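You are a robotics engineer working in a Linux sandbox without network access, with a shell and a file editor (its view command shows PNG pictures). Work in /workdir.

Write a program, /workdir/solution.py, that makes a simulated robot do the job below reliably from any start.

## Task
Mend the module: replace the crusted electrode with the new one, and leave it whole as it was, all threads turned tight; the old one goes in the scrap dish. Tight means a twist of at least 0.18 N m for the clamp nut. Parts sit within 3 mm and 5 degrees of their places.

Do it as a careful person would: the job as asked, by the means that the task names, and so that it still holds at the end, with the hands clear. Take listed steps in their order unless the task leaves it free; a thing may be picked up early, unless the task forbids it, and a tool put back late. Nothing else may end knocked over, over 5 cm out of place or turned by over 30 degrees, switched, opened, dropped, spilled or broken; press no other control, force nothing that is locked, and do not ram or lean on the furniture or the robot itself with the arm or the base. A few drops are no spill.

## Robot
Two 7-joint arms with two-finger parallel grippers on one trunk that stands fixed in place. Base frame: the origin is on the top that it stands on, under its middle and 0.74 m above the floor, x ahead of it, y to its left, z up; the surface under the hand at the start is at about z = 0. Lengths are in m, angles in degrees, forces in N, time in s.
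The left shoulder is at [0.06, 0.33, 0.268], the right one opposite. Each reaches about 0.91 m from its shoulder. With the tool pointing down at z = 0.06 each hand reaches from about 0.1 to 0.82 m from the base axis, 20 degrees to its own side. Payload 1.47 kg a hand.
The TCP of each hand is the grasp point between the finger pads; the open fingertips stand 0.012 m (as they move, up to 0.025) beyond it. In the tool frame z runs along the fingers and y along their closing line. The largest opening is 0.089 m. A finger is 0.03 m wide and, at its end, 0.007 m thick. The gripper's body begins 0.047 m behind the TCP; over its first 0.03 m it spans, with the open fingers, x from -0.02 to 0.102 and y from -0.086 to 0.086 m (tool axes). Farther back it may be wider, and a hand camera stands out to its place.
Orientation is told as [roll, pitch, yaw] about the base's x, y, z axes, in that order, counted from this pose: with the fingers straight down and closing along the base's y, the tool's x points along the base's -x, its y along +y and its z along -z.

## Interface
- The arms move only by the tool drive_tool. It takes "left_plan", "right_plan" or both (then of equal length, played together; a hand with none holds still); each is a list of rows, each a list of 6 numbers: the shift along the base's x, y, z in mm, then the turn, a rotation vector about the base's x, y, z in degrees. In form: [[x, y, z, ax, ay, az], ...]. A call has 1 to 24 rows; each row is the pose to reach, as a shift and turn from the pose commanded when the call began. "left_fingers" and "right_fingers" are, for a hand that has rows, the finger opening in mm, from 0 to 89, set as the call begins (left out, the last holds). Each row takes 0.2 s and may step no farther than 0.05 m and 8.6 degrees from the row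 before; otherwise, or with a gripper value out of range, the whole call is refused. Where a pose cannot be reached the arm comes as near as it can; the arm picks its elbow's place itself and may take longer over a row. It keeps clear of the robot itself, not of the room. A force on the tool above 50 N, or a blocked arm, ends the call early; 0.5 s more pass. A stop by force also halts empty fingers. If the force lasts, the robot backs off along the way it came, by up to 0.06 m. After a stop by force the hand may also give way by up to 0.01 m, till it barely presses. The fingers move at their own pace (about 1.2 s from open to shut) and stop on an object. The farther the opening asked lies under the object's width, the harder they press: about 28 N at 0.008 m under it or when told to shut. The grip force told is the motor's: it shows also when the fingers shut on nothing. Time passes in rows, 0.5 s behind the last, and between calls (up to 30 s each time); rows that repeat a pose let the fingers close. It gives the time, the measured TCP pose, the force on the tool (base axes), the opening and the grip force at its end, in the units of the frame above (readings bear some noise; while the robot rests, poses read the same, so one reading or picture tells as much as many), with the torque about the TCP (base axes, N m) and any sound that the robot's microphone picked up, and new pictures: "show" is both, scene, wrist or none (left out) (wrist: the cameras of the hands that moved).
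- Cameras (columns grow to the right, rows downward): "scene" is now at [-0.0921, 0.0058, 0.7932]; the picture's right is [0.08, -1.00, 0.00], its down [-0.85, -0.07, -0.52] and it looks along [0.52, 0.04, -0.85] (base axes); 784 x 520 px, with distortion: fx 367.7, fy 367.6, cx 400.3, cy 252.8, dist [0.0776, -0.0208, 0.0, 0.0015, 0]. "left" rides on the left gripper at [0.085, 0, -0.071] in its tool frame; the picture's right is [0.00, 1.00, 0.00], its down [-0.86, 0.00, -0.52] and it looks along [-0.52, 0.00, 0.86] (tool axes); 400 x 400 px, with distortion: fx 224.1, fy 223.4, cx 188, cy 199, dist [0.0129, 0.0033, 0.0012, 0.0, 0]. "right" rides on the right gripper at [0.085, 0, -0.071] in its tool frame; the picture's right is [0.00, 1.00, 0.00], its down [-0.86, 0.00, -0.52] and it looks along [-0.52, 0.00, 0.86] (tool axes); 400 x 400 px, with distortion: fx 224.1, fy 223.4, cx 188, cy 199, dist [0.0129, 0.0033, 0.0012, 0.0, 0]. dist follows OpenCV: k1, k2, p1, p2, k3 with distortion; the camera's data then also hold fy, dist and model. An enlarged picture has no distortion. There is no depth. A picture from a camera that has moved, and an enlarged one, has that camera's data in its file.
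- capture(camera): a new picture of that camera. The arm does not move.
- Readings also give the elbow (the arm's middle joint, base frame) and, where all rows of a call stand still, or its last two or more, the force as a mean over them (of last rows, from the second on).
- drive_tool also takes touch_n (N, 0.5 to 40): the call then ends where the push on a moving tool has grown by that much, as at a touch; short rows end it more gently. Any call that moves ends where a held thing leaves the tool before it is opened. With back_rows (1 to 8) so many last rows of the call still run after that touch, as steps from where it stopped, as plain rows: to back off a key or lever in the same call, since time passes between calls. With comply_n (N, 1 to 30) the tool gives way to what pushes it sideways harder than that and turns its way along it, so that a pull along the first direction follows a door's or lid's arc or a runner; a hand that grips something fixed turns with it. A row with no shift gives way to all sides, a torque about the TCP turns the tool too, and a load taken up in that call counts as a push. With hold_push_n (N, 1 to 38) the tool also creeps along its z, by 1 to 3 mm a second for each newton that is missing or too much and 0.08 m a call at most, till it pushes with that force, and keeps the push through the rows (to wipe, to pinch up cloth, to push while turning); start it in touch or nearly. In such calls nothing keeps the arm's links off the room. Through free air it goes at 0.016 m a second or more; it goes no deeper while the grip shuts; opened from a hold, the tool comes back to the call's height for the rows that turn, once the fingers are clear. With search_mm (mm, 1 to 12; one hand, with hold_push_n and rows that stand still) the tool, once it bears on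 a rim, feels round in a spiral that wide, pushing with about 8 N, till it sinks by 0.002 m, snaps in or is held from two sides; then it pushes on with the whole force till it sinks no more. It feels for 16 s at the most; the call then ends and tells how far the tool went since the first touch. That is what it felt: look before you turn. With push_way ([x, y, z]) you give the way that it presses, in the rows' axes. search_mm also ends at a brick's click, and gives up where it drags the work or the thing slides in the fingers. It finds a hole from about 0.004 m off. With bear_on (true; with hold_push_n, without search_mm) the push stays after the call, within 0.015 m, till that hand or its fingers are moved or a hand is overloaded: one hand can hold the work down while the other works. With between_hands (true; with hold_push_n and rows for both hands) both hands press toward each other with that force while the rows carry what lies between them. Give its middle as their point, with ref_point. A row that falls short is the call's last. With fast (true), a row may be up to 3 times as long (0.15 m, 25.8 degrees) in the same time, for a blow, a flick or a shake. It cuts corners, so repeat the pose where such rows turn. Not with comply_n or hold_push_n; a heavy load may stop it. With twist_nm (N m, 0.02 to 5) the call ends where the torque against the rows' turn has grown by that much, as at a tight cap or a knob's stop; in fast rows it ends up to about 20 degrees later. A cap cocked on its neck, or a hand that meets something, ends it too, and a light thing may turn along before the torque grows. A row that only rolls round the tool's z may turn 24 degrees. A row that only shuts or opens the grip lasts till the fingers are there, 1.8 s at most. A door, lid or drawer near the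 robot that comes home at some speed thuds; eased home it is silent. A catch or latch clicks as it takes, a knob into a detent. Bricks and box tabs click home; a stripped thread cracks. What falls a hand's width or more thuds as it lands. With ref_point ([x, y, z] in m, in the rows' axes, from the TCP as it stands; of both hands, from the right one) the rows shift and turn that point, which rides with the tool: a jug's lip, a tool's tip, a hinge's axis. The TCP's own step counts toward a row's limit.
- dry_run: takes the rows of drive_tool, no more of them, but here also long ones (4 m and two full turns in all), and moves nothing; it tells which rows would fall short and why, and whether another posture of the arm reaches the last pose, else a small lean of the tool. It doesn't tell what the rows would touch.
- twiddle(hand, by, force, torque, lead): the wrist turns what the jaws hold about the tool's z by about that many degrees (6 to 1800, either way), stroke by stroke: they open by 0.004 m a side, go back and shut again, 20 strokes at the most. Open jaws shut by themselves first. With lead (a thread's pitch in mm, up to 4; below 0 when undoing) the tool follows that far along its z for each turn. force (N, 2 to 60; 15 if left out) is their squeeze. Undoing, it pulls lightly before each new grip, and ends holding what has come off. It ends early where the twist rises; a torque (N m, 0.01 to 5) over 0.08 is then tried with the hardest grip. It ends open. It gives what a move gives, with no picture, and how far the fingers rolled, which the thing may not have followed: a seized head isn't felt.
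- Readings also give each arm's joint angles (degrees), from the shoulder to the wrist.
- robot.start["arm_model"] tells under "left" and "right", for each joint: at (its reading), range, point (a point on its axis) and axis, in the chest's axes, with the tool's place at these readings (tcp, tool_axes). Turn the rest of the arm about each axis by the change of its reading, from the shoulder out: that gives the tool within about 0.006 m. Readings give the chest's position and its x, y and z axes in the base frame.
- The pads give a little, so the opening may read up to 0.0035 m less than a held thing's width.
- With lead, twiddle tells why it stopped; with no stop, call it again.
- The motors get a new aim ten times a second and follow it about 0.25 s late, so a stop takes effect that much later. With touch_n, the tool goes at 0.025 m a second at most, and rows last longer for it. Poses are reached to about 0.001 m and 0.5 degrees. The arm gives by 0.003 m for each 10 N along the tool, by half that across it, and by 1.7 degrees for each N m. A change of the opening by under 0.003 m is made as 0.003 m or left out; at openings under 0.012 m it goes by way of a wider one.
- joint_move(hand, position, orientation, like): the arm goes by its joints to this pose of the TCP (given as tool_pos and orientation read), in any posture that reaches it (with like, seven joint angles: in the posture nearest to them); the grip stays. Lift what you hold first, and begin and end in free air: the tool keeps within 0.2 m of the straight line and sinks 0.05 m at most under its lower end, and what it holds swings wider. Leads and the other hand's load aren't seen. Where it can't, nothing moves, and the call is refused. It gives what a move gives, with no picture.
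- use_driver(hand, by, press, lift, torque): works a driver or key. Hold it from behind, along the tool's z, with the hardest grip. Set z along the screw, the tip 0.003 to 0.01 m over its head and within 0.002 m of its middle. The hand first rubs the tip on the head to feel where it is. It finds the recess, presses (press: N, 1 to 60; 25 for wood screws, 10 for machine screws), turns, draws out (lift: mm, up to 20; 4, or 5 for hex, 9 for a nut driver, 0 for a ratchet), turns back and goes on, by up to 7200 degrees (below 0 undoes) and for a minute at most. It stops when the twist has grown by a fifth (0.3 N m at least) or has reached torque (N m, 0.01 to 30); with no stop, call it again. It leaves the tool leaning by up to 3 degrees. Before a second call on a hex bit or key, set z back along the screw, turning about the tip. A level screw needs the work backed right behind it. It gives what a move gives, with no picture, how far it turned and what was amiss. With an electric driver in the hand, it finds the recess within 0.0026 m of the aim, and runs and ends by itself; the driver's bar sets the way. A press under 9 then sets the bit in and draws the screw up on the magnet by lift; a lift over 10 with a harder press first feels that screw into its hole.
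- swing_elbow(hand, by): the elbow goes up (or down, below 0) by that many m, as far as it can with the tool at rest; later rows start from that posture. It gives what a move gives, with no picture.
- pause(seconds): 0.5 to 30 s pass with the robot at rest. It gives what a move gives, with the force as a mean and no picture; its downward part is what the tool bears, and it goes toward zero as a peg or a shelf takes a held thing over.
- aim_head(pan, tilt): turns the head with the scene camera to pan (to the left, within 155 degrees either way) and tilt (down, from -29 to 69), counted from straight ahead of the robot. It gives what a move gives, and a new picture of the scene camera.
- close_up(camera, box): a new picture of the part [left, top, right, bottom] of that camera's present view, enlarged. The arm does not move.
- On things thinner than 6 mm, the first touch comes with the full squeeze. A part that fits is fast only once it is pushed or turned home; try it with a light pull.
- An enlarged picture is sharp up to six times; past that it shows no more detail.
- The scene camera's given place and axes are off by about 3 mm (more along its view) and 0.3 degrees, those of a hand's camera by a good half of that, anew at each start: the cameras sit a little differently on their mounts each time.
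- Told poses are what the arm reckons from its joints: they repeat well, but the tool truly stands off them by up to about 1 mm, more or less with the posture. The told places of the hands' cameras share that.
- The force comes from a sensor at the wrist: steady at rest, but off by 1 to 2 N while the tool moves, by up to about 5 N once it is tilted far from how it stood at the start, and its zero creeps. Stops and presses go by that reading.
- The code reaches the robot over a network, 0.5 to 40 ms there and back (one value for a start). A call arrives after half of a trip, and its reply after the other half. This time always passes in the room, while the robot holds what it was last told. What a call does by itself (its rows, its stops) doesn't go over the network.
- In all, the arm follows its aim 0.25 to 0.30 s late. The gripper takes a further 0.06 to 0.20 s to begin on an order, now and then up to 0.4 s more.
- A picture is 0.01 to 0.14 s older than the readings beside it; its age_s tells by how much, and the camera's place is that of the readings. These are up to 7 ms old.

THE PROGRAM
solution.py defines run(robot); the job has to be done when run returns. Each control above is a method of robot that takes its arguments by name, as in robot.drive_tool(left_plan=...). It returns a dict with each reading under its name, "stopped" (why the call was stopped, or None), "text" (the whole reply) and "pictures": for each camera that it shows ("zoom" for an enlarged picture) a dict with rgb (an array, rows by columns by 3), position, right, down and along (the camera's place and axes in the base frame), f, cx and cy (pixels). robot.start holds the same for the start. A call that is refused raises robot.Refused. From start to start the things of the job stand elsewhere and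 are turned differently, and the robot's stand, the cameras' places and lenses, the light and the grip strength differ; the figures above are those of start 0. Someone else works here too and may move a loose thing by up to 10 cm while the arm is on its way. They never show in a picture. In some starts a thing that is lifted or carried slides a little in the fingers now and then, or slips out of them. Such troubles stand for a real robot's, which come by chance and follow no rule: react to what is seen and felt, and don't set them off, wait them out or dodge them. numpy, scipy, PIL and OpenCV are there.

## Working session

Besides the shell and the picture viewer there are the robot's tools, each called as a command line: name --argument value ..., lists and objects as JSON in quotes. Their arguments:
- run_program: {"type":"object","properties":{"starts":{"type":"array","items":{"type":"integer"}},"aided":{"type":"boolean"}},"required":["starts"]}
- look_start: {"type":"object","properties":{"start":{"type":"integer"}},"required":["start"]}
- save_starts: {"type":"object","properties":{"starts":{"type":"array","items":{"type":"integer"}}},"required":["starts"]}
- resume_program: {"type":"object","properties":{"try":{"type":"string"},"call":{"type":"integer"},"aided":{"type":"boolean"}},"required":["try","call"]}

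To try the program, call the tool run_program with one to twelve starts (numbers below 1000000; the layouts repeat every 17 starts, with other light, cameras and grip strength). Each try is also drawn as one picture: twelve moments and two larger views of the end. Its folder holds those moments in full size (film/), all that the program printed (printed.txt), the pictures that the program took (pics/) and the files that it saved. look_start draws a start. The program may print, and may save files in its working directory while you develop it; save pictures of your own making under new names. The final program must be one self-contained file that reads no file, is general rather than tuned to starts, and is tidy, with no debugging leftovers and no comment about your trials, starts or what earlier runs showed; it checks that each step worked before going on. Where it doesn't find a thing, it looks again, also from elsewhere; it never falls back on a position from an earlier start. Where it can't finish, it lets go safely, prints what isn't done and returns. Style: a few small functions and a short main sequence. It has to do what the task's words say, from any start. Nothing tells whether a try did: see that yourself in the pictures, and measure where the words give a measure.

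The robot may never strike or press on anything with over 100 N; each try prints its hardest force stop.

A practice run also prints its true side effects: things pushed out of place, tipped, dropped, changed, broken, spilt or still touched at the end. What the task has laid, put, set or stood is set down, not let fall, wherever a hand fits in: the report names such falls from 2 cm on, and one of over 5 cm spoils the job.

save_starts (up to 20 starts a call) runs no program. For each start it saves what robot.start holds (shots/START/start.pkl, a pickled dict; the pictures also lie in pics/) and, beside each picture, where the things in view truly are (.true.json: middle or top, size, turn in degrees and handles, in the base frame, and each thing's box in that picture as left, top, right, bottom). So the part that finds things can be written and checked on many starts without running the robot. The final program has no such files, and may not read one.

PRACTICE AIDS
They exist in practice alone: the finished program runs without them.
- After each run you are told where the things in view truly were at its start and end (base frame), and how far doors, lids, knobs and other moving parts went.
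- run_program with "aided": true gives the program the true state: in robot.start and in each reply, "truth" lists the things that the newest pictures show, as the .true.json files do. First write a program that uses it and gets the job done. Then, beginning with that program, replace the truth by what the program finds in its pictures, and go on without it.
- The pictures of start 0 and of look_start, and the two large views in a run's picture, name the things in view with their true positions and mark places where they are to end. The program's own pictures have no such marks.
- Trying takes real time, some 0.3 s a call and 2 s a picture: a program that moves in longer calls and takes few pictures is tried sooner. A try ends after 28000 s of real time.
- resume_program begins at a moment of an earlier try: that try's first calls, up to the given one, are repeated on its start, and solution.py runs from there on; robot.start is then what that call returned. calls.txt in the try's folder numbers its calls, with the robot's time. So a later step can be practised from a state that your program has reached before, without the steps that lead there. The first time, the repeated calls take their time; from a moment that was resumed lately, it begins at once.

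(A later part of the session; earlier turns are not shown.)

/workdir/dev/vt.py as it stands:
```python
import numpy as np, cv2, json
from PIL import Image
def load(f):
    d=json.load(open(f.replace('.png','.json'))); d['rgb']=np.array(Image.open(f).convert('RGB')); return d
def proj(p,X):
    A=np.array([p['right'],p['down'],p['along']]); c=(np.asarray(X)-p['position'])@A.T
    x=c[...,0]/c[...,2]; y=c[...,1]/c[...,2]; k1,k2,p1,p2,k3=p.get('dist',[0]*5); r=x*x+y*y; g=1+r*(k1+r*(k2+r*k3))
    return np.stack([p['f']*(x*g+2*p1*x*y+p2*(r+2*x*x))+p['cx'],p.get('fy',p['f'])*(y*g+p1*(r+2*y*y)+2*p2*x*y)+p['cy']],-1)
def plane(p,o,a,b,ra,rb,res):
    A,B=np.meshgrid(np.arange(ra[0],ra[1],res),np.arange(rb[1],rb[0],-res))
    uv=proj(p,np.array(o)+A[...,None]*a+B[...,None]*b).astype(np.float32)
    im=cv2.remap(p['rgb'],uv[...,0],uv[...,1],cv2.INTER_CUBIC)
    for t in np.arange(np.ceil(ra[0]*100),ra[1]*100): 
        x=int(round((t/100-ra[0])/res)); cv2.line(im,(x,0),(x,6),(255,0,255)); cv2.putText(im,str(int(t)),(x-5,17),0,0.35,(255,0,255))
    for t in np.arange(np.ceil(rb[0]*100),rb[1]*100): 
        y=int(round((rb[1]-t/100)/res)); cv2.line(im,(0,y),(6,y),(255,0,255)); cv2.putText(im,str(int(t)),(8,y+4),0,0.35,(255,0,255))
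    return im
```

```bash
cd /workdir && ls runs/019_start9 runs/019_start9/pics | head -30; grep -v settle runs/019_start9/log.txt | grep -v "stroke" | cut -c1-200 | head -220
```

```text
runs/019_start9:
calls.txt
film
film.png
log.txt
pics
printed.txt
solution.py

runs/019_start9/pics:
000_left.json
000_left.png
000_right.json
000_right.png
000_scene.json
000_scene.png
006_scene.json
006_scene.png
007_left.json
007_left.png
008_right.json
008_right.png
011_left.json
011_left.png
013_left.json
013_left.png
016_left.json
016_left.png
018_left.json
018_left.png
   0.0 == find the parts
   9.2 hunt module ['0.92 0.277 0.177', '0.88 0.280 0.171', '0.82 0.280 0.174']
   9.2 hunt dish ['0.75 0.228 -0.179', '0.67 0.227 -0.176', '0.56 0.225 -0.171', '0.47 0.216 -0.164']
   9.2 hunt new electrode ['1.00 0.177 0.343', '1.00 0.181 0.334', '0.89 0.182 0.334', '0.79 0.305 -0.571', '0.73 0.305 -0.569', '0.60 0.269 -0.572']
   9.2 worker left
   9.2 == measure the module
   9.2 travel left [0.0]
  26.5 locate module [0.75 0.83 1.   1.  ] 0.89 (2.2 0.2 0.0 | -0.0 0.0 0.0) truth err 0.0 1.2 yaw 0.0 z 0.061 tilt 0
  26.5 travel left [0.0]
  30.5 travel left [0.0]
  32.9 travel left [0.0]
  35.3 travel left [0.0]
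  37.8 calibrate [0.54 0.61 0.93 1.  ] (0.9 -0.2 0.1 | 0.0 0.0 -0.0) truth err 0.0 0.2 yaw 0.1 z 0.061 tilt 0
  37.8 == take the cover off
  39.2 travel left [0.01]
  40.3 locate module [0.69 0.7  0.71 1.  ] 0.77 (0.0 -0.1 -0.0 | 0.0 0.0 -0.1) truth err 0.1 0.1 yaw -0.0 z 0.061 tilt 0
  42.7 locate module [0.67 0.85 0.73 1.  ] 0.81 (0.1 0.0 -0.0 | 0.0 0.0 0.0) truth err 0.2 0.1 yaw 0.0 z 0.061 tilt 0
  48.3 at grip (0.9 0.1 0.2 | -0.1 -0.1 -0.0)
  49.8 gap cover 0.014 27.7 [-2.8  0.2  1.2]
  49.8 hold cover [0.5  0.53 0.33] (0.1 0.4 -0.0 | 0.0 -0.0 -0.1) (-0.2 0.0 0.1 | -0.1 0.0 -0.0)
  52.7 travel left [0.0]
  66.3 set_down cover True (0.9 0.2 0.2 | -0.2 0.1 0.0)
  69.8 == take a nut off
  71.2 travel left [0.0]
  73.0 locate module [0.6 1.  1. ] 0.87 (-1.5 1.4 0.0 | -0.0 0.0 0.1) truth err -0.4 0.5 yaw 0.1 z 0.061 tilt 0
  73.0 travel left [0.0]
  78.2 straddle [ 34. 164. 294.] [1.] (0.1 -0.3 0.4 | 0.0 0.0 1.0)
 160.4 hold nut [1.] (-1.1 -0.1 -0.0 | -0.0 -0.0 1.3) (-0.0 -0.0 -0.0 | 0.1 -0.1 0.0)
 162.7 travel left [0.0]
 178.6 set_down nut True (0.2 0.1 -0.3 | 0.1 -0.2 -0.1)
 183.2 == take a nut off
 184.3 travel left [0.0]
 188.6 locate module [0.75 1.  ] 0.88 (-0.5 0.2 -0.0 | -0.0 0.0 0.1) truth err -0.7 0.4 yaw 0.2 z 0.061 tilt 0
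 188.6 travel left [0.0]
 193.9 straddle [ -0. 130. 260.] [1.] (0.5 0.1 0.6 | -0.0 0.0 -0.9)
 283.9 hold nut [1.] (-1.3 0.1 -0.0 | 0.0 -0.0 -1.8) (0.0 0.0 -0.0 | -0.1 -0.2 -0.0)
 286.2 travel left [0.0]
 297.6 set_down nut True (0.5 -0.4 -0.9 | -0.0 0.0 -0.0)
 302.2 == take the bar off
 303.1 travel left [0.0]
 304.6 locate module [0.9] 0.9 (-0.6 -0.1 -0.0 | -0.0 -0.0 -0.1) truth err -0.8 0.3 yaw 0.1 z 0.061 tilt 0
 307.2 locate module [0.81] 0.81 (0.5 -0.1 -0.0 | 0.0 -0.0 -0.0) truth err -0.3 0.2 yaw 0.1 z 0.061 tilt 0
 312.3 at grip (0.0 -0.8 -0.1 | 0.2 0.2 0.1)
 313.8 gap bar 0.02 27.7 [-0.6 -0.7  0.4]
 313.8 hold bar [0.82 0.25 0.97] (-0.4 0.2 -0.0 | 0.0 -0.0 -0.1) (-0.2 0.0 0.1 | -0.2 -0.2 -0.0)
 316.3 travel left [0.0]
 329.7 set_down bar True (0.4 -0.2 -0.4 | 0.2 0.1 0.0)
 334.1 == find the crusted electrode
 334.1 travel left [0.0]
 336.2 locate module [0.57 1.   1.   0.92] 0.87 (0.3 0.5 -0.0 | 0.0 0.0 -0.0) truth err -0.0 0.7 yaw 0.1 z 0.061 tilt 0
 336.2 direction [array([0.57, 1.  , 1.  , 0.92]), array([0.6 , 0.  , 0.67, 0.  ])]
 336.2 == scrap the crusted electrode
 337.8 travel left [0.0]
 340.5 locate module [0.5  0.94 1.   0.96] 0.85 (0.0 -0.4 -0.0 | -0.0 0.0 -0.0) truth err 0.0 0.3 yaw 0.1 z 0.061 tilt 0
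 343.6 locate module [0.44 0.96 0.98 0.98] 0.84 (0.2 -0.3 -0.0 | -0.0 0.0 0.1) truth err 0.2 0.0 yaw 0.1 z 0.061 tilt 0
 349.6 at grip (0.4 -0.6 -0.1 | -0.1 0.0 0.1)
 351.1 gap crusted electrode 0.0259 27.9 [-0.5 -0.1  0.5]
 351.1 hold crusted electrode [0.81] (1.0 0.2 0.0 | 0.0 0.0 -0.9) (0.2 0.0 -0.4 | 0.1 -0.1 0.0)
 353.9 travel left [0.0]
 356.5 locate dish [0.83] 0.83 (-0.6 6.2 -0.0 | -0.0 0.0 -0.2) truth err 1.4 1.1 yaw -0.5 z 0.013 tilt 0
 356.5 travel left [0.0]
 368.6 set_down crusted electrode True (0.9 -0.5 0.1 | 0.0 -0.0 0.1)
 372.8 == fit the new electrode
 374.4 travel left [0.0]
 378.2 travel right [93.82, 148.33, 46.18, 49.57, 49.93, 56.75]
 381.6 locate new electrode [0.9] 0.9 (6.0 -1.7 -0.0 | 0.0 -0.0 0.7) truth err 3.4 -0.2 yaw -0.2 z 0.023 tilt 0
 381.6 travel right [36.84, 156.26, 164.46, 154.01, 147.4, 121.45]
 381.6 SETBACK joint_move was refused: it found no way there; nothing moved
 388.5 travel right [93.1, 149.53, 49.13, 52.17, 50.68, 46.37]
 394.8 travel left [0.0]
 400.4 locate new electrode [1.] 1.0 (-2.8 -0.3 -0.0 | 0.0 -0.0 0.7) truth err 0.5 -0.4 yaw 0.5 z 0.023 tilt 0
 406.8 locate new electrode [0.81] 0.81 (-0.2 0.2 -0.0 | 0.0 -0.0 0.1) truth err 0.3 -0.3 yaw 0.6 z 0.023 tilt 0
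 411.4 at grip (0.7 23.3 20.1 | -0.2 0.3 -0.1)
 412.9 gap new electrode 0.0229 20.4 [-0.2 -1.2  0.7]
 412.9 hold new electrode [0.74] (0.2 -2.4 0.3 | 9.9 0.1 -8.3) (-7.1 0.0 24.7 | 0.2 -15.2 0.2)
 416.4 travel left [0.0]
 430.8 set_down new electrode True (0.5 0.1 -0.1 | 0.0 0.1 0.1)
 436.3 travel left [0.0]
 439.4 locate new electrode [1.] 1.0 (0.2 0.7 -0.0 | -0.0 -0.0 -0.1) truth err 0.5 0.9 yaw -0.0 z 0.023 tilt 0
 444.6 locate new electrode [1.] 1.0 (0.5 -0.5 -0.0 | 0.0 0.0 0.2) truth err 1.0 0.4 yaw 0.2 z 0.023 tilt 0
 448.0 at grip (-0.0 -0.1 0.2 | 0.1 0.0 -0.2)
 449.5 gap new electrode 0.0259 27.7 [-0.4 -0.1  0.9]
 449.5 hold new electrode [1.] (1.1 0.3 -0.0 | -0.0 -0.0 -0.6) (0.0 -0.0 0.0 | -0.1 -0.0 -0.0)
 452.9 travel left [0.0]
 455.2 locate module [0.6  1.   1.   0.98] 0.9 (-0.3 0.4 -0.0 | 0.0 0.0 -0.1) truth err -0.0 0.5 yaw 0.0 z 0.061 tilt 0
 455.2 hold new electrode [0.98] (-0.2 0.0 -0.0 | -0.0 -0.0 -0.3) (1.1 0.3 -0.0 | -0.1 -0.0 -0.6)
 455.2 travel left [0.0]
 466.9 work_in new electrode (0.3 0.8 14.7 | -0.4 -0.3 -0.0) [-0.6  0.8  0.6]
 470.5 work_in new electrode (-0.0 1.5 0.1 | -0.5 -0.3 0.8) [-0.4  0.   1.3]
 470.5 work_in new electrode (-0.0 1.5 0.1 | -0.5 -0.3 0.8) [-0.4  0.   1.3]
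 474.1 == put the bar on
 475.0 travel left [0.0]
 478.1 locate bar [0.96 0.92 1.  ] 0.96 (0.5 0.6 -0.0 | 0.0 -0.0 0.0) truth err -0.1 0.5 yaw 0.1 z 0.006 tilt 0
 484.7 locate bar [1.   0.54 0.83] 0.79 (0.1 -0.4 -0.0 | 0.0 -0.0 -0.1) truth err 0.0 0.1 yaw -0.1 z 0.006 tilt 0
 490.6 at grip (-0.4 0.3 -0.3 | -0.1 -0.3 0.1)
 492.2 gap bar 0.02 27.9 [-0.4  0.   0.8]
 492.2 hold bar [1.   0.56 0.87] (-0.2 -0.1 -0.0 | 0.0 0.0 -0.1) (0.3 0.0 -0.3 | 0.2 -0.2 0.0)
 495.6 travel left [0.0]
 497.8 locate module [0.35 0.98 0.17 0.53] 0.51 (-0.0 0.2 -0.0 | 0.0 0.0 0.0) truth err -0.0 0.6 yaw 0.0 z 0.061 tilt 0
 497.8 hold bar [1.   0.31 0.79] (0.1 0.0 0.0 | 0.0 0.0 -0.0) (0.2 -0.1 -0.3 | 0.2 -0.2 -0.1)
 497.8 travel left [0.0]
 511.3 work_in bar (-0.0 -0.5 0.4 | 0.1 -0.0 -0.1) [-0.3 -0.2  1.2]
 511.3 work_in bar (-0.0 -0.5 0.4 | 0.1 -0.0 -0.1) [-0.3 -0.2  1.2]
 511.3 work_in bar (-0.0 -0.5 0.4 | 0.1 -0.0 -0.1) [-0.3 -0.2  1.2]
 514.8 == put a nut on
 516.2 travel left [0.0]
 518.3 locate nut [1.] 1.0 (-0.2 1.1 0.0 | -0.0 0.0 -0.0) truth err 0.1 1.2 yaw 30.8 z 0.008 tilt 0
 525.4 locate nut [0.02] 1.0 (99.9 -1.3 0.0 | -0.0 -0.0 42.9) truth err -0.0 -0.1 yaw -76.3 z 0.008 tilt 0
 525.4 SETBACK the nut has moved
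 531.9 travel left [0.0]
 533.6 locate nut [1.] 1.0 (0.4 0.8 0.0 | 0.0 0.0 -1.0) truth err 0.3 0.7 yaw -77.3 z 0.008 tilt 0
 540.1 locate nut [1.] 1.0 (-0.1 -0.5 0.0 | 0.0 0.0 1.7) truth err 0.2 0.3 yaw -75.6 z 0.008 tilt 0
 545.6 at grip (0.0 0.1 0.1 | -0.0 0.3 0.3)
 547.1 hold nut [1.] (0.1 0.3 0.0 | -0.0 0.0 -0.2) (0.1 -0.0 0.1 | 0.1 0.3 -0.0)
 550.5 travel left [0.0]
 562.1 set_down nut True (-0.3 -0.2 0.0 | 0.1 0.1 0.1)
 567.6 travel left [0.0]
 570.0 locate nut [1.] 1.0 (0.3 0.6 0.0 | 0.0 0.0 0.4) truth err 0.9 0.4 yaw -89.5 z 0.008 tilt 0
 576.4 locate nut [1.] 1.0 (-0.3 -0.3 0.0 | 0.0 -0.0 0.4) truth err 0.6 0.2 yaw -89.1 z 0.008 tilt 0
 581.7 at grip (-0.5 0.3 -0.2 | 0.1 0.0 0.3)
 583.2 hold nut [1.] (-0.1 0.2 -0.0 | 0.0 -0.0 0.4) (0.3 0.0 -0.2 | 0.0 0.0 0.0)
 587.5 travel left [0.0]
 589.4 locate module [0.66] 0.66 (-0.7 0.1 -0.0 | 0.0 -0.0 0.1) truth err -0.7 0.7 yaw 0.2 z 0.061 tilt 0
 589.4 hold nut [1.] (-0.2 -0.3 -0.0 | -0.0 -0.0 -1.8) (0.2 0.2 -0.2 | 0.0 -0.0 0.4)
 589.4 travel left [0.0]
 596.8 work_in nut (0.2 -0.3 3.6 | -0.1 0.1 -0.1) [-0.6  0.2  0.8]
 608.5 work_in nut (-3.6 1.1 0.4 | -0.0 0.3 0.2) [-0.4 -1.3  1.7]
 608.5 work_in nut (-3.6 1.1 0.4 | -0.0 0.3 0.2) [-0.4 -1.3  1.7]
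 611.8 == tighten it
 613.4 travel left [0.0]
 614.6 locate module [0.69 1.  ] 0.84 (-1.9 1.5 -0.0 | 0.0 0.0 1.2) truth err -0.6 1.2 yaw 0.4 z 0.061 tilt 0
 614.6 travel left [0.0]
 619.7 straddle [294. 164.  34.] [1.] (0.4 -0.7 0.3 | 0.0 0.0 1.8)
 719.4 down 2177.53135378207 2160.000000000002
 727.0 tight 8 0.37 0.02 [-0.6 -0.3  1.1]
 730.4 == put a nut on
 731.5 travel left [0.0]
 736.8 locate nut [0.01] 1.0 (-69.7 42.0 0.0 | 0.0 -0.0 100.0) truth err 0.8 0.6 yaw 66.0 z 0.008 tilt 0
 736.8 travel left [0.0]
 739.7 locate nut [1.] 1.0 (-0.1 0.2 0.0 | -0.0 0.0 0.2) truth err 0.7 0.8 yaw 66.2 z 0.008 tilt 0
 746.1 locate nut [1.] 1.0 (-0.1 -0.4 0.0 | 0.0 0.0 -0.9) truth err 0.6 0.3 yaw 65.3 z 0.008 tilt 0
 751.5 at grip (-0.4 -0.0 0.3 | -0.3 0.0 -0.1)
 752.8 hold nut [1.] (0.1 0.4 0.0 | 0.0 -0.0 -0.1) (-0.2 0.0 0.2 | -0.0 -0.2 -0.0)
 756.2 travel left [0.0]
 758.3 locate module [0.81 1.  ] 0.9 (-0.5 0.4 -0.0 | -0.0 0.0 -0.1) truth err -0.8 0.9 yaw 0.3 z 0.061 tilt 0
 758.3 hold nut [1.] (-0.3 -0.2 -0.0 | -0.0 -0.0 1.0) (-0.1 0.4 0.2 | 0.0 -0.2 -0.1)
 758.3 travel left [0.0]
 766.7 work_in nut (0.7 -0.4 3.2 | -0.2 0.1 -0.1) [-0.6 -1.   0.4]
 784.0 work_in nut (-3.9 1.9 0.0 | 0.4 -1.0 0.5) [-4.2 -3.2  9. ]
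 784.0 work_in nut (-3.9 1.9 0.0 | 0.4 -1.0 0.5) [-4.2 -3.2  9. ]
 787.8 == tighten it
 788.9 travel left [0.0]
 790.2 locate module [0.87 1.   1.  ] 0.96 (-1.9 2.4 0.0 | -0.0 0.0 -1.3) truth err -0.7 0.3 yaw 0.1 z 0.061 tilt 0
 790.2 travel left [0.0]
 795.4 straddle [260. 130.  -0.] [1.] (0.1 -0.3 0.4 | -0.0 0.0 -0.7)
 891.0 down 2164.930146963675 2160.000000000002
 895.0 tight 3 0.31 0.0 [ 1.5 -2.9  0. ]
 898.6 == put the cover on
 899.6 travel left [0.0]
 902.7 locate cover [1.   0.82 0.87] 0.89 (0.1 0.7 -0.0 | 0.0 0.0 -0.1) truth err -0.2 0.4 yaw -0.0 z 0.055 tilt 0
 905.5 locate cover [0.9  0.75 0.75] 0.8 (0.1 -0.2 -0.0 | 0.0 0.0 -0.0) truth err -0.2 0.2 yaw -0.0 z 0.055 tilt 0
 911.0 at grip (0.4 0.4 1.0 | -0.1 -0.0 0.3)
 912.5 gap cover 0.014 27.9 [-0.3 -0.1  0.6]
 912.5 hold cover [0.64 0.49 0.49] (-0.3 0.4 0.0 | 0.0 -0.0 0.1) (-0.3 0.0 0.9 | 0.0 0.0 0.0)
 916.0 travel left [0.0]
 917.8 locate module [0.76 1.   1.  ] 0.92 (-0.2 0.7 0.0 | 0.0 0.0 -0.1) truth err -0.8 0.8 yaw -0.0 z 0.061 tilt 0
 917.8 hold cover [0.71 0.5  0.47] (0.3 -0.1 0.0 | 0.0 -0.0 -0.2) (-0.6 0.4 0.9 | 0.0 -0.0 0.1)
 917.8 travel left [0.0]
 930.5 work_in cover (0.4 -0.8 1.7 | -0.2 0.0 -0.2) [ 0.2 -1.  -1.2]
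 947.6 work_in cover (0.4 -1.0 1.4 | 0.1 0.3 -0.3) [ 1.1 -2.2  2.5]
 953.0 work_in cover (0.6 -1.3 1.2 | 0.1 0.2 -0.5) [ 1.3 -0.3  4.1]
 953.0 SETBACK the cover does not go in
 956.9 travel left [0.0]
 970.2 set_down cover True (-0.0 -0.3 0.1 | 0.1 -0.0 -0.2)
 975.0 travel left [0.0]
 975.8 locate cover [0.92 0.8  0.9 ] 0.87 (0.6 0.0 -0.0 | 0.0 0.0 0.2) truth err -0.4 0.9 yaw -0.0 z 0.055 tilt 0
 978.3 locate cover [0.9  0.71 0.89] 0.83 (-0.2 -0.0 -0.0 | 0.0 0.0 0.1) truth err -0.7 0.9 yaw 0.0 z 0.055 tilt 0
 982.2 at grip (0.3 0.0 0.1 | 0.1 -0.0 -0.1)
 983.8 gap cover 0.014 27.8 [-0.3 -0.5  0.9]
 983.8 hold cover [0.69 0.5  0.49] (0.1 0.3 -0.0 | 0.0 -0.0 -0.1) (-0.2 0.0 0.1 | -0.1 -0.0 -0.0)
 987.2 travel left [0.0]
 989.1 locate module [0.75 1.   1.  ] 0.92 (-0.1 -0.2 -0.0 | -0.0 -0.0 -0.0) truth err -0.8 0.5 yaw -0.1 z 0.061 tilt 0
 989.1 hold cover [0.68 0.46 0.5 ] (0.1 0.0 -0.0 | 0.0 -0.0 -0.1) (-0.1 0.3 0.1 | -0.1 -0.0 -0.1)
 989.1 travel left [0.0]
 999.5 work_in cover (0.0 -0.4 1.2 | -0.0 -0.0 0.1) [-0.1 -1.   0.5]
1016.6 work_in cover (-1.7 -1.2 1.1 | 0.2 -1.1 -1.9) [ 5.6 -1.5  3.3]
1016.6 work_in cover (-1.7 -1.2 1.1 | 0.2 -1.1 -1.9) [ 5.6 -1.5  3.3]
1020.6 == draw the hands back
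1020.6 travel left [0.0]
1022.3 travel right [0.0]
```

```bash
cd /workdir && for d in runs/018_start0 runs/019_*; do echo $d; grep -E "work_in|SETBACK" $d/log.txt | uniq | cut -c1-140; done; sed -n 1,200p runs/019_start9/calls.txt | grep -n "" | sed -n 1,3p; grep -nE "^ *(3[0-9][0-9])\b" runs/019_start9/calls.txt | head -5
```

```text
runs/018_start0
runs/019_start0
 426.3 work_in new electrode (-0.1 0.4 14.9 | -0.1 0.1 0.1) [-0.2  0.1 -0.1]
 429.5 work_in new electrode (-0.5 0.1 -0.1 | 0.1 -0.1 -0.4) [ 0.1 -0.1  0.7]
 476.2 work_in bar (-0.7 -0.3 0.3 | -0.1 -0.1 0.1) [-0.1  0.   0.5]
 508.2 work_in nut (0.3 0.2 0.4 | -0.1 0.0 0.1) [-0.1  0.   1.3]
 662.0 work_in nut (0.3 -0.2 0.3 | -0.0 -0.0 0.0) [ 0.  -0.3  0.9]
 816.5 work_in cover (0.4 -0.3 1.3 | -0.0 0.0 -0.1) [-0.3 -0.3  0.4]
 823.4 work_in cover (-0.7 0.6 1.8 | -0.1 -0.5 -1.2) [ 0.4 -1.7 -0.2]
 828.8 work_in cover (-0.0 -0.4 1.2 | 0.0 -0.3 -1.7) [-1.3  0.2  4.8]
 828.8 SETBACK the cover does not go in
 876.4 work_in cover (-0.1 0.5 1.4 | -0.1 -0.2 -0.1) [-0.1  0.1  0. ]
 893.5 work_in cover (0.3 0.7 1.1 | -0.5 -0.7 1.5) [ 3.9 -4.1  1.3]
runs/019_start1
  57.3 SETBACK joint_move was refused: it found no way there; nothing moved
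  60.6 SETBACK joint_move was refused: it found no way there; nothing moved
  64.0 SETBACK joint_move was refused: it found no way there; nothing moved
  67.4 SETBACK joint_move was refused: it found no way there; nothing moved
runs/019_start10
 396.0 SETBACK joint_move was refused: it found no way there; nothing moved
 399.3 SETBACK joint_move was refused: it found no way there; nothing moved
 402.7 SETBACK joint_move was refused: it found no way there; nothing moved
 405.9 SETBACK joint_move was refused: it found no way there; nothing moved
runs/019_start12
 438.6 work_in new electrode (0.6 -0.8 14.4 | -0.2 0.2 -0.1) [0.7 0.1 0.6]
 441.9 work_in new electrode (0.4 -1.3 0.1 | 0.0 -0.0 0.1) [0.6 0.4 1.5]
 483.7 work_in bar (0.4 0.2 12.6 | 0.0 -0.1 0.3) [ 0.3 -0.4  1.2]
 487.9 work_in bar (0.5 -0.3 0.5 | 0.1 -0.2 0.3) [0.1 0.1 2.6]
 508.6 SETBACK the nut has moved
 513.1 SETBACK joint_move was refused: it found no way there; nothing moved
 516.8 SETBACK joint_move was refused: it found no way there; nothing moved
 520.7 SETBACK joint_move was refused: it found no way there; nothing moved
runs/019_start14
 456.3 SETBACK the new electrode has slid in the fingers
 508.4 work_in new electrode (-0.1 0.2 16.8 | -0.1 -0.0 0.1) [-0.6 -0.7 -0.5]
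 512.6 work_in new electrode (-1.5 0.2 0.2 | -0.3 0.3 -0.3) [-0.2 -1.2  0.3]
 558.0 work_in bar (0.4 -0.4 12.7 | -0.0 0.3 -0.2) [-0.2 -1.5 -0.4]
 562.2 work_in bar (0.1 0.1 0.2 | -0.0 0.1 0.3) [-0.7 -1.3  0. ]
 596.6 work_in nut (-0.1 0.2 0.1 | 0.0 -0.1 0.3) [-0.3 -1.1  0.1]
 753.0 work_in nut (0.2 0.2 3.5 | 0.1 0.0 -0.2) [-0.6 -1.3 -0.1]
 762.3 work_in nut (-2.4 1.9 -0.2 | 0.1 0.0 -1.6) [ 0.4 -1.4  0.7]
 918.5 work_in cover (0.1 0.4 5.3 | -0.1 0.1 0.1) [-0.3 -1.3 -2.2]
 927.3 work_in cover (-1.5 0.1 5.4 | -0.3 -0.7 0.1) [ 1.5 -0.6 -1.1]
 932.7 work_in cover (-1.0 0.0 5.1 | -0.3 -0.5 0.1) [ 0.8 -0.5  3.3]
 932.7 SETBACK the cover does not go in
 980.6 work_in cover (-0.3 0.2 8.0 | 0.0 0.0 0.0) [-0.5 -0.9 -2.2]
 997.7 work_in cover (-0.8 0.6 7.2 | -0.2 -0.3 -0.3) [-0.4 -0.6 -1. ]
1003.1 work_in cover (0.1 0.5 7.0 | -0.2 -0.3 -0.4) [-2.5  0.5  3.7]
1003.1 SETBACK the cover does not go in
1053.4 work_in cover (0.3 0.6 5.3 | -0.1 0.2 0.1) [-0.3 -1.6 -1.9]
1066.4 work_in cover (-0.2 0.8 4.3 | -0.3 0.6 0.6) [-1.1 -0.9 -0.7]
1071.8 work_in cover (0.3 1.1 4.1 | -0.3 0.5 0.5) [-2.7  0.1  3.7]
1071.8 SETBACK the cover does not go in
1122.7 work_in cover (-0.2 -0.6 8.3 | 0.3 -0.1 0.2) [-1.1 -1.3 -1.4]
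1128.9 work_in cover (-1.6 -0.6 8.3 | 0.4 -0.6 0.6) [ 0.1 -1.1 -0.6]
1134.3 work_in cover (-0.8 0.0 7.3 | 0.4 -0.5 0.5) [-2.   1.5  4.3]
1134.3 SETBACK the cover does not go in
runs/019_start2
 410.5 work_in new electrode (0.4 0.0 16.2 | -0.1 -0.2 -0.1) [ 0.4 -0.6  0.1]
 414.2 work_in new electrode (2.3 -1.5 -0.1 | 0.6 0.4 0.6) [-0.7  0.7  1. ]
 450.7 work_in bar (0.3 -0.0 12.1 | -0.0 -0.0 0.2) [-0.4  0.2 -0.5]
 454.8 work_in bar (0.0 -0.4 -0.1 | -0.0 0.3 0.1) [-1.1  0.3  0.5]
 491.2 work_in nut (0.6 -0.1 4.4 | -0.1 -0.1 -0.0) [ 0.  -0.2  1. ]
 499.5 work_in nut (0.7 -1.8 0.3 | 0.2 -0.1 -0.7) [0.2 0.1 0.9]
 641.9 work_in nut (0.1 -0.0 3.9 | -0.0 -0.1 0.1) [-0.1  0.3  0.3]
 652.3 work_in nut (-0.7 -0.4 0.1 | 0.3 -0.5 0.0) [-0.5  0.3  1.2]
 794.3 work_in cover (-0.4 -0.5 1.4 | 0.0 -0.0 -0.1) [-0.4  0.1 -1.5]
 805.9 work_in cover (-1.2 0.4 1.7 | -0.2 0.1 -0.4) [ 1.  -0.6  0. ]
 811.2 work_in cover (-0.7 -0.1 1.2 | 0.1 0.4 -0.4) [-0.6 -2.1  3.2]
 811.2 SETBACK the cover does not go in
 860.8 work_in cover (-0.2 -0.4 1.7 | 0.0 0.1 0.1) [-0.4 -0.1 -1.2]
 868.1 work_in cover (0.6 -1.7 1.6 | 0.4 0.2 0.8) [ 0.2  0.1 -0.2]
 873.5 work_in cover (0.7 -1.4 1.3 | 0.2 0.1 0.6) [-1.6 -0.3  3.3]
 873.5 SETBACK the cover does not go in
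 925.8 work_in cover (0.3 -0.2 1.4 | -0.1 0.0 -0.1) [-0.4 -0.4 -1.6]
 943.0 work_in cover (-0.2 0.7 1.8 | -0.4 -0.2 -0.4) [ 3.3 -9.   5.1]
 948.3 work_in cover (-0.7 1.8 2.4 | -0.3 -0.2 -0.4) [ 2.  -6.5  3.5]
 948.3 SETBACK the cover does not go in
 999.2 work_in cover (-0.5 -0.7 1.3 | 0.3 -0.2 -0.2) [-0.2  0.  -1.8]
1003.9 work_in cover (0.6 -3.0 1.8 | 1.0 0.2 -0.1) [-0.3  1.4 -0.7]
1009.2 work_in cover (0.8 -2.2 1.3 | 0.8 -0.0 -0.3) [-2.7  2.2  4.7]
1009.2 SETBACK the cover does not go in
runs/019_start4
  59.0 SETBACK the cover slipped out of the fingers
 382.6 SETBACK joint_move was refused: it found no way there; nothing moved
 386.1 SETBACK joint_move was refused: it found no way there; nothing moved
 390.0 SETBACK joint_move was refused: it found no way there; nothing moved
 394.0 SETBACK joint_move was refused: it found no way there; nothing moved
runs/019_start9
 381.6 SETBACK joint_move was refused: it found no way there; nothing moved
 466.9 work_in new electrode (0.3 0.8 14.7 | -0.4 -0.3 -0.0) [-0.6  0.8  0.6]
 470.5 work_in new electrode (-0.0 1.5 0.1 | -0.5 -0.3 0.8) [-0.4  0.   1.3]
 511.3 work_in bar (-0.0 -0.5 0.4 | 0.1 -0.0 -0.1) [-0.3 -0.2  1.2]
 525.4 SETBACK the nut has moved
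 596.8 work_in nut (0.2 -0.3 3.6 | -0.1 0.1 -0.1) [-0.6  0.2  0.8]
 608.5 work_in nut (-3.6 1.1 0.4 | -0.0 0.3 0.2) [-0.4 -1.3  1.7]
 766.7 work_in nut (0.7 -0.4 3.2 | -0.2 0.1 -0.1) [-0.6 -1.   0.4]
 784.0 work_in nut (-3.9 1.9 0.0 | 0.4 -1.0 0.5) [-4.2 -3.2  9. ]
 930.5 work_in cover (0.4 -0.8 1.7 | -0.2 0.0 -0.2) [ 0.2 -1.  -1.2]
 947.6 work_in cover (0.4 -1.0 1.4 | 0.1 0.3 -0.3) [ 1.1 -2.2  2.5]
 953.0 work_in cover (0.6 -1.3 1.2 | 0.1 0.2 -0.5) [ 1.3 -0.3  4.1]
 953.0 SETBACK the cover does not go in
 999.5 work_in cover (0.0 -0.4 1.2 | -0.0 -0.0 0.1) [-0.1 -1.   0.5]
1016.6 work_in cover (-1.7 -1.2 1.1 | 0.2 -1.1 -1.9) [ 5.6 -1.5  3.3]
1:1 1.0 s drive_tool
2:2 2.0 s drive_tool
3:3 3.9 s joint_move
300:300 511.3 s drive_tool
301:301 512.4 s drive_tool
302:302 513.7 s drive_tool
303:303 514.8 s drive_tool
304:304 516.2 s drive_toolgrep: runs/018_start0/log.txt: No such file or directory
```

```bash
cd /workdir && awk '{print}' runs/019_start9/calls.txt | cut -c1-220 | awk '$0 ~ /5(1[4-9]|2[0-9]|3[0-4]|9[0-9])\.[0-9]/' | head -50; cat runs/019_start9/printed.txt | tail -30 | cut -c1-400
```

```text
303 514.8 s drive_tool
304 516.2 s drive_tool
305 518.3 s joint_move
306 518.3 s capture
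307 525.4 s drive_tool
308 525.4 s capture
309 526.6 s drive_tool
310 527.9 s drive_tool
311 529.7 s drive_tool
312 530.8 s drive_tool
313 531.9 s drive_tool
314 533.6 s joint_move
315 533.6 s capture
352 591.2 s joint_move
353 593.7 s drive_tool
354 595.5 s drive_tool
355 596.8 s drive_tool
 381.6 SETBACK joint_move was refused: it found no way there; nothing moved
 525.4 SETBACK the nut has moved
 953.0 SETBACK the cover does not go in
```

```bash
cd /workdir && cat dev/mont.py; ls runs/019_start9/pics | grep png | sed -n 30,60p | tr '\n' ' '; grep -v -E "settle|stroke" runs/019_start12/log.txt | awk '$1>488' | cut -c1-170; python3 dev/mont.py 4 runs/019_start9/pics/306_left.png runs/019_start9/pics/308_left.png runs/019_start9/pics/315_left.png runs/019_start9/pics/317_left.png
```

```text
import sys,glob
from PIL import Image, ImageDraw
fs=sys.argv[2:]; n=int(sys.argv[1])
ims=[Image.open(f).convert('RGB') for f in fs]
w=max(i.width for i in ims); h=max(i.height for i in ims)
W=Image.new('RGB',(w*n,h*((len(ims)+n-1)//n)))
for i,(f,im) in enumerate(zip(fs,ims)):
    ImageDraw.Draw(im).text((3,3),f.split('/')[-1],fill=(255,0,255))
    W.paste(im,((i%n)*w,(i//n)*h))
W.save('/tmp/m.png')
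244_left.png 257_right.png 269_left.png 272_left.png 280_left.png 293_left.png 295_left.png 300_left.png 305_left.png 320_left.png 322_left.png 330_left.png 334_left.png 348_left.png 350_left.png 358_left.png 360_left.png 368_left.png 381_left.png 383_left.png 391_left.png 395_left.png 407_left.png 410_left.png 412_left.png 486_left.png 488_left.png 490_left.png 498_left.png 502_left.png 517_left.png  491.6 == put a nut on
 492.8 travel right [0.0]
 494.9 locate nut [1.] 1.0 (-0.3 0.4 -0.0 | -0.0 -0.0 -0.4) truth err -0.1 0.8 yaw -72.3 z 0.008 tilt 0
 501.3 locate nut [0.] 0.0 (0.5 -3.1 0.0 | 0.0 0.0 -0.0) truth err -70.6 -25.3 yaw -78.3 z 0.008 tilt 0
 501.3 hunt nut []
 501.3 travel right [22.53, 0.03]
 506.7 travel left [0.0]
 507.7 travel right [0.0]
 508.6 hunt nut ['1.00 0.312 0.217', '1.00 0.312 0.217', '1.00 0.309 0.213', '1.00 0.309 0.213']
 508.6 SETBACK the nut has moved
 513.1 travel right [60.71, 123.04, 78.14, 76.34, 63.69, 61.82]
 513.1 SETBACK joint_move was refused: it found no way there; nothing moved
 516.8 travel right [60.71, 123.04, 78.14, 76.34, 63.69, 61.82]
 516.8 SETBACK joint_move was refused: it found no way there; nothing moved
 520.7 travel right [60.71, 123.04, 78.14, 76.34, 63.69, 61.82]
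 520.7 SETBACK joint_move was refused: it found no way there; nothing movedTraceback (most recent call last):
  File "/workdir/dev/mont.py", line 4, in <module>
    ims=[Image.open(f).convert('RGB') for f in fs]
         ~~~~~~~~~~^^^
    fp = builtins.open(filename, "rb")
FileNotFoundError: [Errno 2] No such file or directory: 'runs/019_start9/pics/306_left.png'
```

```bash
cd /workdir && grep capture runs/019_start9/calls.txt | awk '{print $1, $2}' | tr '\n' ';' ; echo; ls runs/019_start9/pics | grep png | tr '\n' ' '; cd runs/019_start9/pics;  python3 /workdir/dev/mont.py 4 320_left.png 322_left.png 330_left.png 334_left.png 348_left.png 350_left.png 358_left.png 360_left.png
```

```text
6 10.2;7 10.3;9 26.5;11 30.5;13 32.9;15 35.3;17 37.8;20 40.3;22 42.7;30 49.8;42 73.0;45 76.5;47 78.2;89 160.4;101 188.7;104 192.2;106 193.9;160 283.9;172 304.6;174 307.2;182 313.8;193 336.2;196 340.5;198 343.6;206 351.1;210 356.5;222 381.6;232 400.4;234 406.8;242 412.9;254 439.4;256 444.6;261 449.5;265 455.2;279 478.1;281 484.7;289 492.2;293 497.8;306 518.3;308 525.4;315 533.6;317 540.1;325 547.1;337 570.0;339 576.4;347 583.2;351 589.4;362 614.6;365 618.0;367 619.7;437 736.8;439 739.7;441 746.1;449 752.8;453 758.3;467 790.2;470 793.6;472 795.4;533 902.7;535 905.5;543 912.5;547 917.8;569 975.8;571 978.3;577 983.8;581 989.1;
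000_left.png 000_right.png 000_scene.png 006_scene.png 007_left.png 008_right.png 011_left.png 013_left.png 016_left.png 018_left.png 020_left.png 024_left.png 026_left.png 035_left.png 051_left.png 054_left.png 057_left.png 109_left.png 124_left.png 127_left.png 129_left.png 190_left.png 203_left.png 205_left.png 214_left.png 226_left.png 229_left.png 232_left.png 240_left.png 244_left.png 257_right.png 269_left.png 272_left.png 280_left.png 293_left.png 295_left.png 300_left.png 305_left.png 320_left.png 322_left.png 330_left.png 334_left.png 348_left.png 350_left.png 358_left.png 360_left.png 368_left.png 381_left.png 383_left.png 391_left.png 395_left.png 407_left.png 410_left.png 412_left.png 486_left.png 488_left.png 490_left.png 498_left.png 502_left.png 517_left.png 520_left.png 522_left.png 585_left.png 587_left.png 595_left.png 599_left.png 623_left.png 625_left.png 631_left.png 635_left.png 
```

```bash
cd /workdir/runs/019_start9/pics;  python3 /workdir/dev/mont.py 4 348_left.png 350_left.png 358_left.png 360_left.png 381_left.png 395_left.png 486_left.png 488_left.png
```

```text
(no output)
```

View /tmp/m.png

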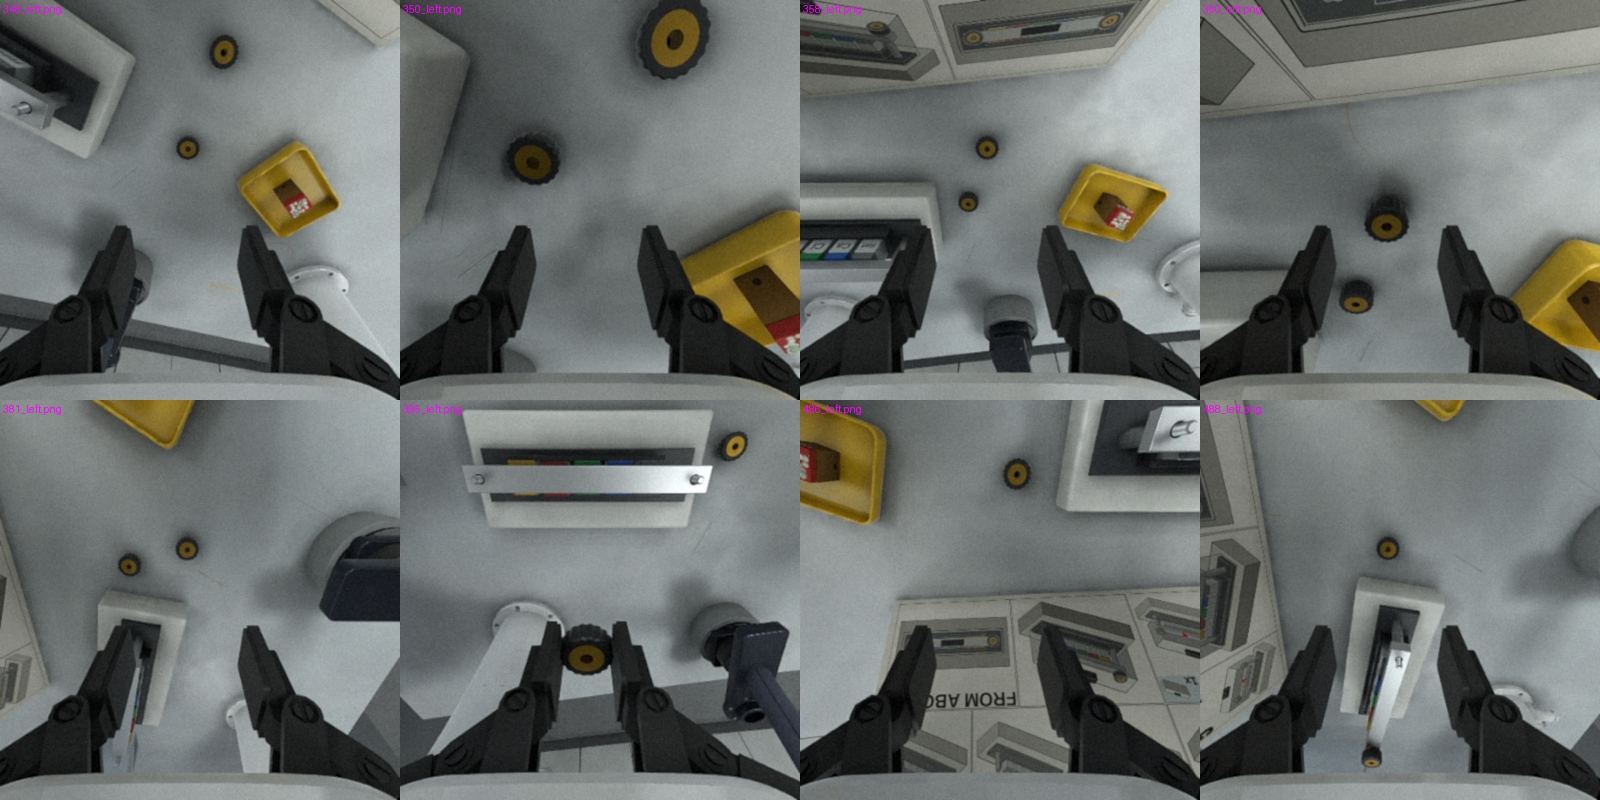

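```bash
cd /workdir && cat dev/t2.py dev/data.py; tail -12 runs/019_start1/log.txt | cut -c1-200; awk '$1>400 && $1<413' runs/019_start9/log.txt | cut -c1-200; tail -8 runs/019_start10/log.txt | cut -c1-200
```

```text
import sys,time,pickle; sys.path.insert(0,'dev')
from data import *
def log(*a): pass
exec(''.join(open(f'src/{n}.py').read() for n in ('a_base','b_vision','c_arm','d_plan')))
D={9:(.226,-.174,-119),11:(.203,-.178,-71)}
class Fake: start=pickle.load(open('shots/0/start.pkl','rb'))
def setq(a,q):
    T=a.chain(q)[2]; a.readings.update({a.side+'_joint angles':q,a.side+'_tool_pos':T[:3,3],a.side+'_orientation':Rotation.from_matrix((T@DOWN)[:3,:3]).as_euler('xyz',degrees=True)})
def setup(s,d):
    t=truth(s%17)
    if s%17 in D: e=D[s%17]; t['scrap dish']=dict(centre=e[:2],yaw=e[2])
    b=Bench(Fake); P=lambda n: at(*t[n]['centre'][:2],yaw=t[n]['yaw'])
    b.module.pose,b.new.pose,b.dish.pose=P('electrode module'),P('new electrode'),P('scrap dish'); b.parts.append(make_leaflet(P('module leaflet')))
    for a in b.arms: setq(a,a.solve(a.home))
    known=np.concatenate([b.things(),b.stands[b.stands[:,2]<.3],*[a.at_home for a in b.arms]])
    b.map=BenchMap(View(d['scene']),known,[b.module.pose,b.dish.pose,at(.13,.13),at(.13,-.13)]); return b
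if __name__=='__main__':
  ims=[]; done=set()
  for s,d in surveys()[::-1]:
    if s%17 in done: continue
    done.add(s%17); t0=time.time(); b=setup(s,d); m=b.map
    me=[merit(b,a) for a in b.arms]; w=b.worker=b.arms[np.argmax(me)]
    line=f'{s%17:2d} {w.side:5s} merit {me[0]:.3f} {me[1]:.3f} strokes {[int(np.ptp(stroke_range(b,w,n))) for n in b.nuts]} new {ease_over(b,w,b.new,b.new.pose,[]):.3f} dish {[round(float(ease_over(b,a,b.new,b.dish.pose,[b.dish])),3) for a in (w,b.other(w))]}'
    if ease_over(b,w,b.new,b.new.pose,[])<0.008:
        for a in b.arms:
            T,e=best_pose(b,a,[b.new.pose@g for g in grips(b.new,True)],[b.new]); line+=f' lean {a.side} {e:.3f} {np.degrees(np.arccos(-T[2,2])):.0f}'
    for p in (b.cover,*b.nuts,b.bar):
        T,e=best_pose(b,w,[b.pose_of(p)@g for g in grips(p)],[b.module]); setq(w,w.solve(T)); w.load,w.hold=p,np.linalg.inv(T)@b.pose_of(p); p.pose=b.pose_of(p); p.seated=False
        try: p.pose=free_place(b,w,w)
        except Setback as x: line+=str(x)
        w.load=None
    print(line,'%.1fs'%(time.time()-t0))
    im=np.clip(m.rgb*150,0,255); im[m.bench]=im[m.bench]*.7+[0,60,0]; G=level_grid(m.CENTRE,m.RADIUS,m.CELL); wl=m.to_wall(G.reshape(-1,3)).reshape(G.shape[:2])<0; im[wl]=im[wl]*.6+[100,0,0]; im[~m.seen]*=.5; im=im.astype(np.uint8).copy()
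    for p in b.parts: im[m.cells(moved(b.pose_of(p),p.shape))]=(255,0,255) if p in (b.cover,b.bar,*b.nuts) else (255,255,0)
    im=np.ascontiguousarray(im[::-1,::-1][40:320,20:340]); cv2.putText(im,f'{s%17} {w.side}',(5,20),0,.6,(0,255,255),2); ims.append(im)
  ims=ims[::-1]+[0*ims[0]]*(18-len(ims))
  cv2.imwrite('/tmp/m.png',np.vstack([np.hstack(ims[i:i+6]) for i in range(0,18,6)])[...,::-1])
import glob,pickle,json,numpy as np
from vt import load
def truth(layout):
    t={}
    for s in (layout,layout+17):
        for f in glob.glob(f'/workdir/shots/{s}/pics/*.true.json'):
            for x in json.load(open(f))['things']:
                if 'centre' in x: t.setdefault(x['name'],x)
    extra={4:(.189,.37,-36),9:(.18,.341,-168),10:(.01,-.149,4),11:(.25,.305,123),5:(.221,.503,-107),8:(.336,.394,-100),1:(.609,-.346,44),2:(.518,.438,-36)}
    if 'new electrode' not in t and layout in extra: e=extra[layout]; t['new electrode']=dict(centre=[e[0],e[1],.023],yaw=e[2])
    return t
def surveys():
    out=[]
    for f in sorted(glob.glob('/workdir/runs/009_start*/survey.pkl')):
        d=pickle.load(open(f,'rb')); out.append((int(f.split('start')[1].split('/')[0]),d))
    for f in sorted(glob.glob('/workdir/runs/014_start*/pics/00[1-9]_scene.png')):
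        out.append((int(f.split('start')[1].split('/')[0]),{'scene':load(f)}))
    return sorted(out,key=lambda x:x[0]%17)
  52.1    settle (-0.4 0.2 0.5 | 0.1 0.0 -0.2)
  52.9 at grip (-0.4 0.2 -0.2 | 0.1 0.0 -0.2)
  54.2 gap cover 0.0139 27.2 [2.  0.5 0. ]
  54.2 hold cover [0.41 0.45 0.62] (-0.2 -0.9 -0.0 | -0.0 0.0 -0.3) (-0.1 0.0 -0.4 | 0.6 0.1 -0.0)
  57.3 travel right [11.37, 11.4, 11.99, 11.56, 11.52, 11.5]
  57.3 SETBACK joint_move was refused: it found no way there; nothing moved
  60.6 travel right [11.36, 11.39, 12.03, 11.57, 11.52, 11.5]
  60.6 SETBACK joint_move was refused: it found no way there; nothing moved
  64.0 travel right [11.36, 11.39, 12.03, 11.57, 11.52, 11.5]
  64.0 SETBACK joint_move was refused: it found no way there; nothing moved
  67.4 travel right [11.35, 11.38, 12.03, 11.61, 11.53, 11.51]
  67.4 SETBACK joint_move was refused: it found no way there; nothing moved
 400.4 locate new electrode [1.] 1.0 (-2.8 -0.3 -0.0 | 0.0 -0.0 0.7) truth err 0.5 -0.4 yaw 0.5 z 0.023 tilt 0
 406.8 locate new electrode [0.81] 0.81 (-0.2 0.2 -0.0 | 0.0 -0.0 0.1) truth err 0.3 -0.3 yaw 0.6 z 0.023 tilt 0
 408.5    settle (0.7 23.2 20.1 | -0.2 0.3 -0.1)
 409.2    settle (0.7 23.3 20.1 | -0.2 0.3 -0.1)
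 409.9    settle (0.7 23.3 20.1 | -0.2 0.3 -0.1)
 410.7    settle (0.7 23.3 20.1 | -0.2 0.3 -0.1)
 411.4 at grip (0.7 23.3 20.1 | -0.2 0.3 -0.1)
 412.9 gap new electrode 0.0229 20.4 [-0.2 -1.2  0.7]
 412.9 hold new electrode [0.74] (0.2 -2.4 0.3 | 9.9 0.1 -8.3) (-7.1 0.0 24.7 | 0.2 -15.2 0.2)
 394.8 travel left [12.74, 1.69, 0.08]
 396.0 SETBACK joint_move was refused: it found no way there; nothing moved
 399.3 travel left [2.49, 0.05]
 399.3 SETBACK joint_move was refused: it found no way there; nothing moved
 402.7 travel left [2.52, 0.05]
 402.7 SETBACK joint_move was refused: it found no way there; nothing moved
 405.9 travel left [2.52, 0.05]
 405.9 SETBACK joint_move was refused: it found no way there; nothing moved
```

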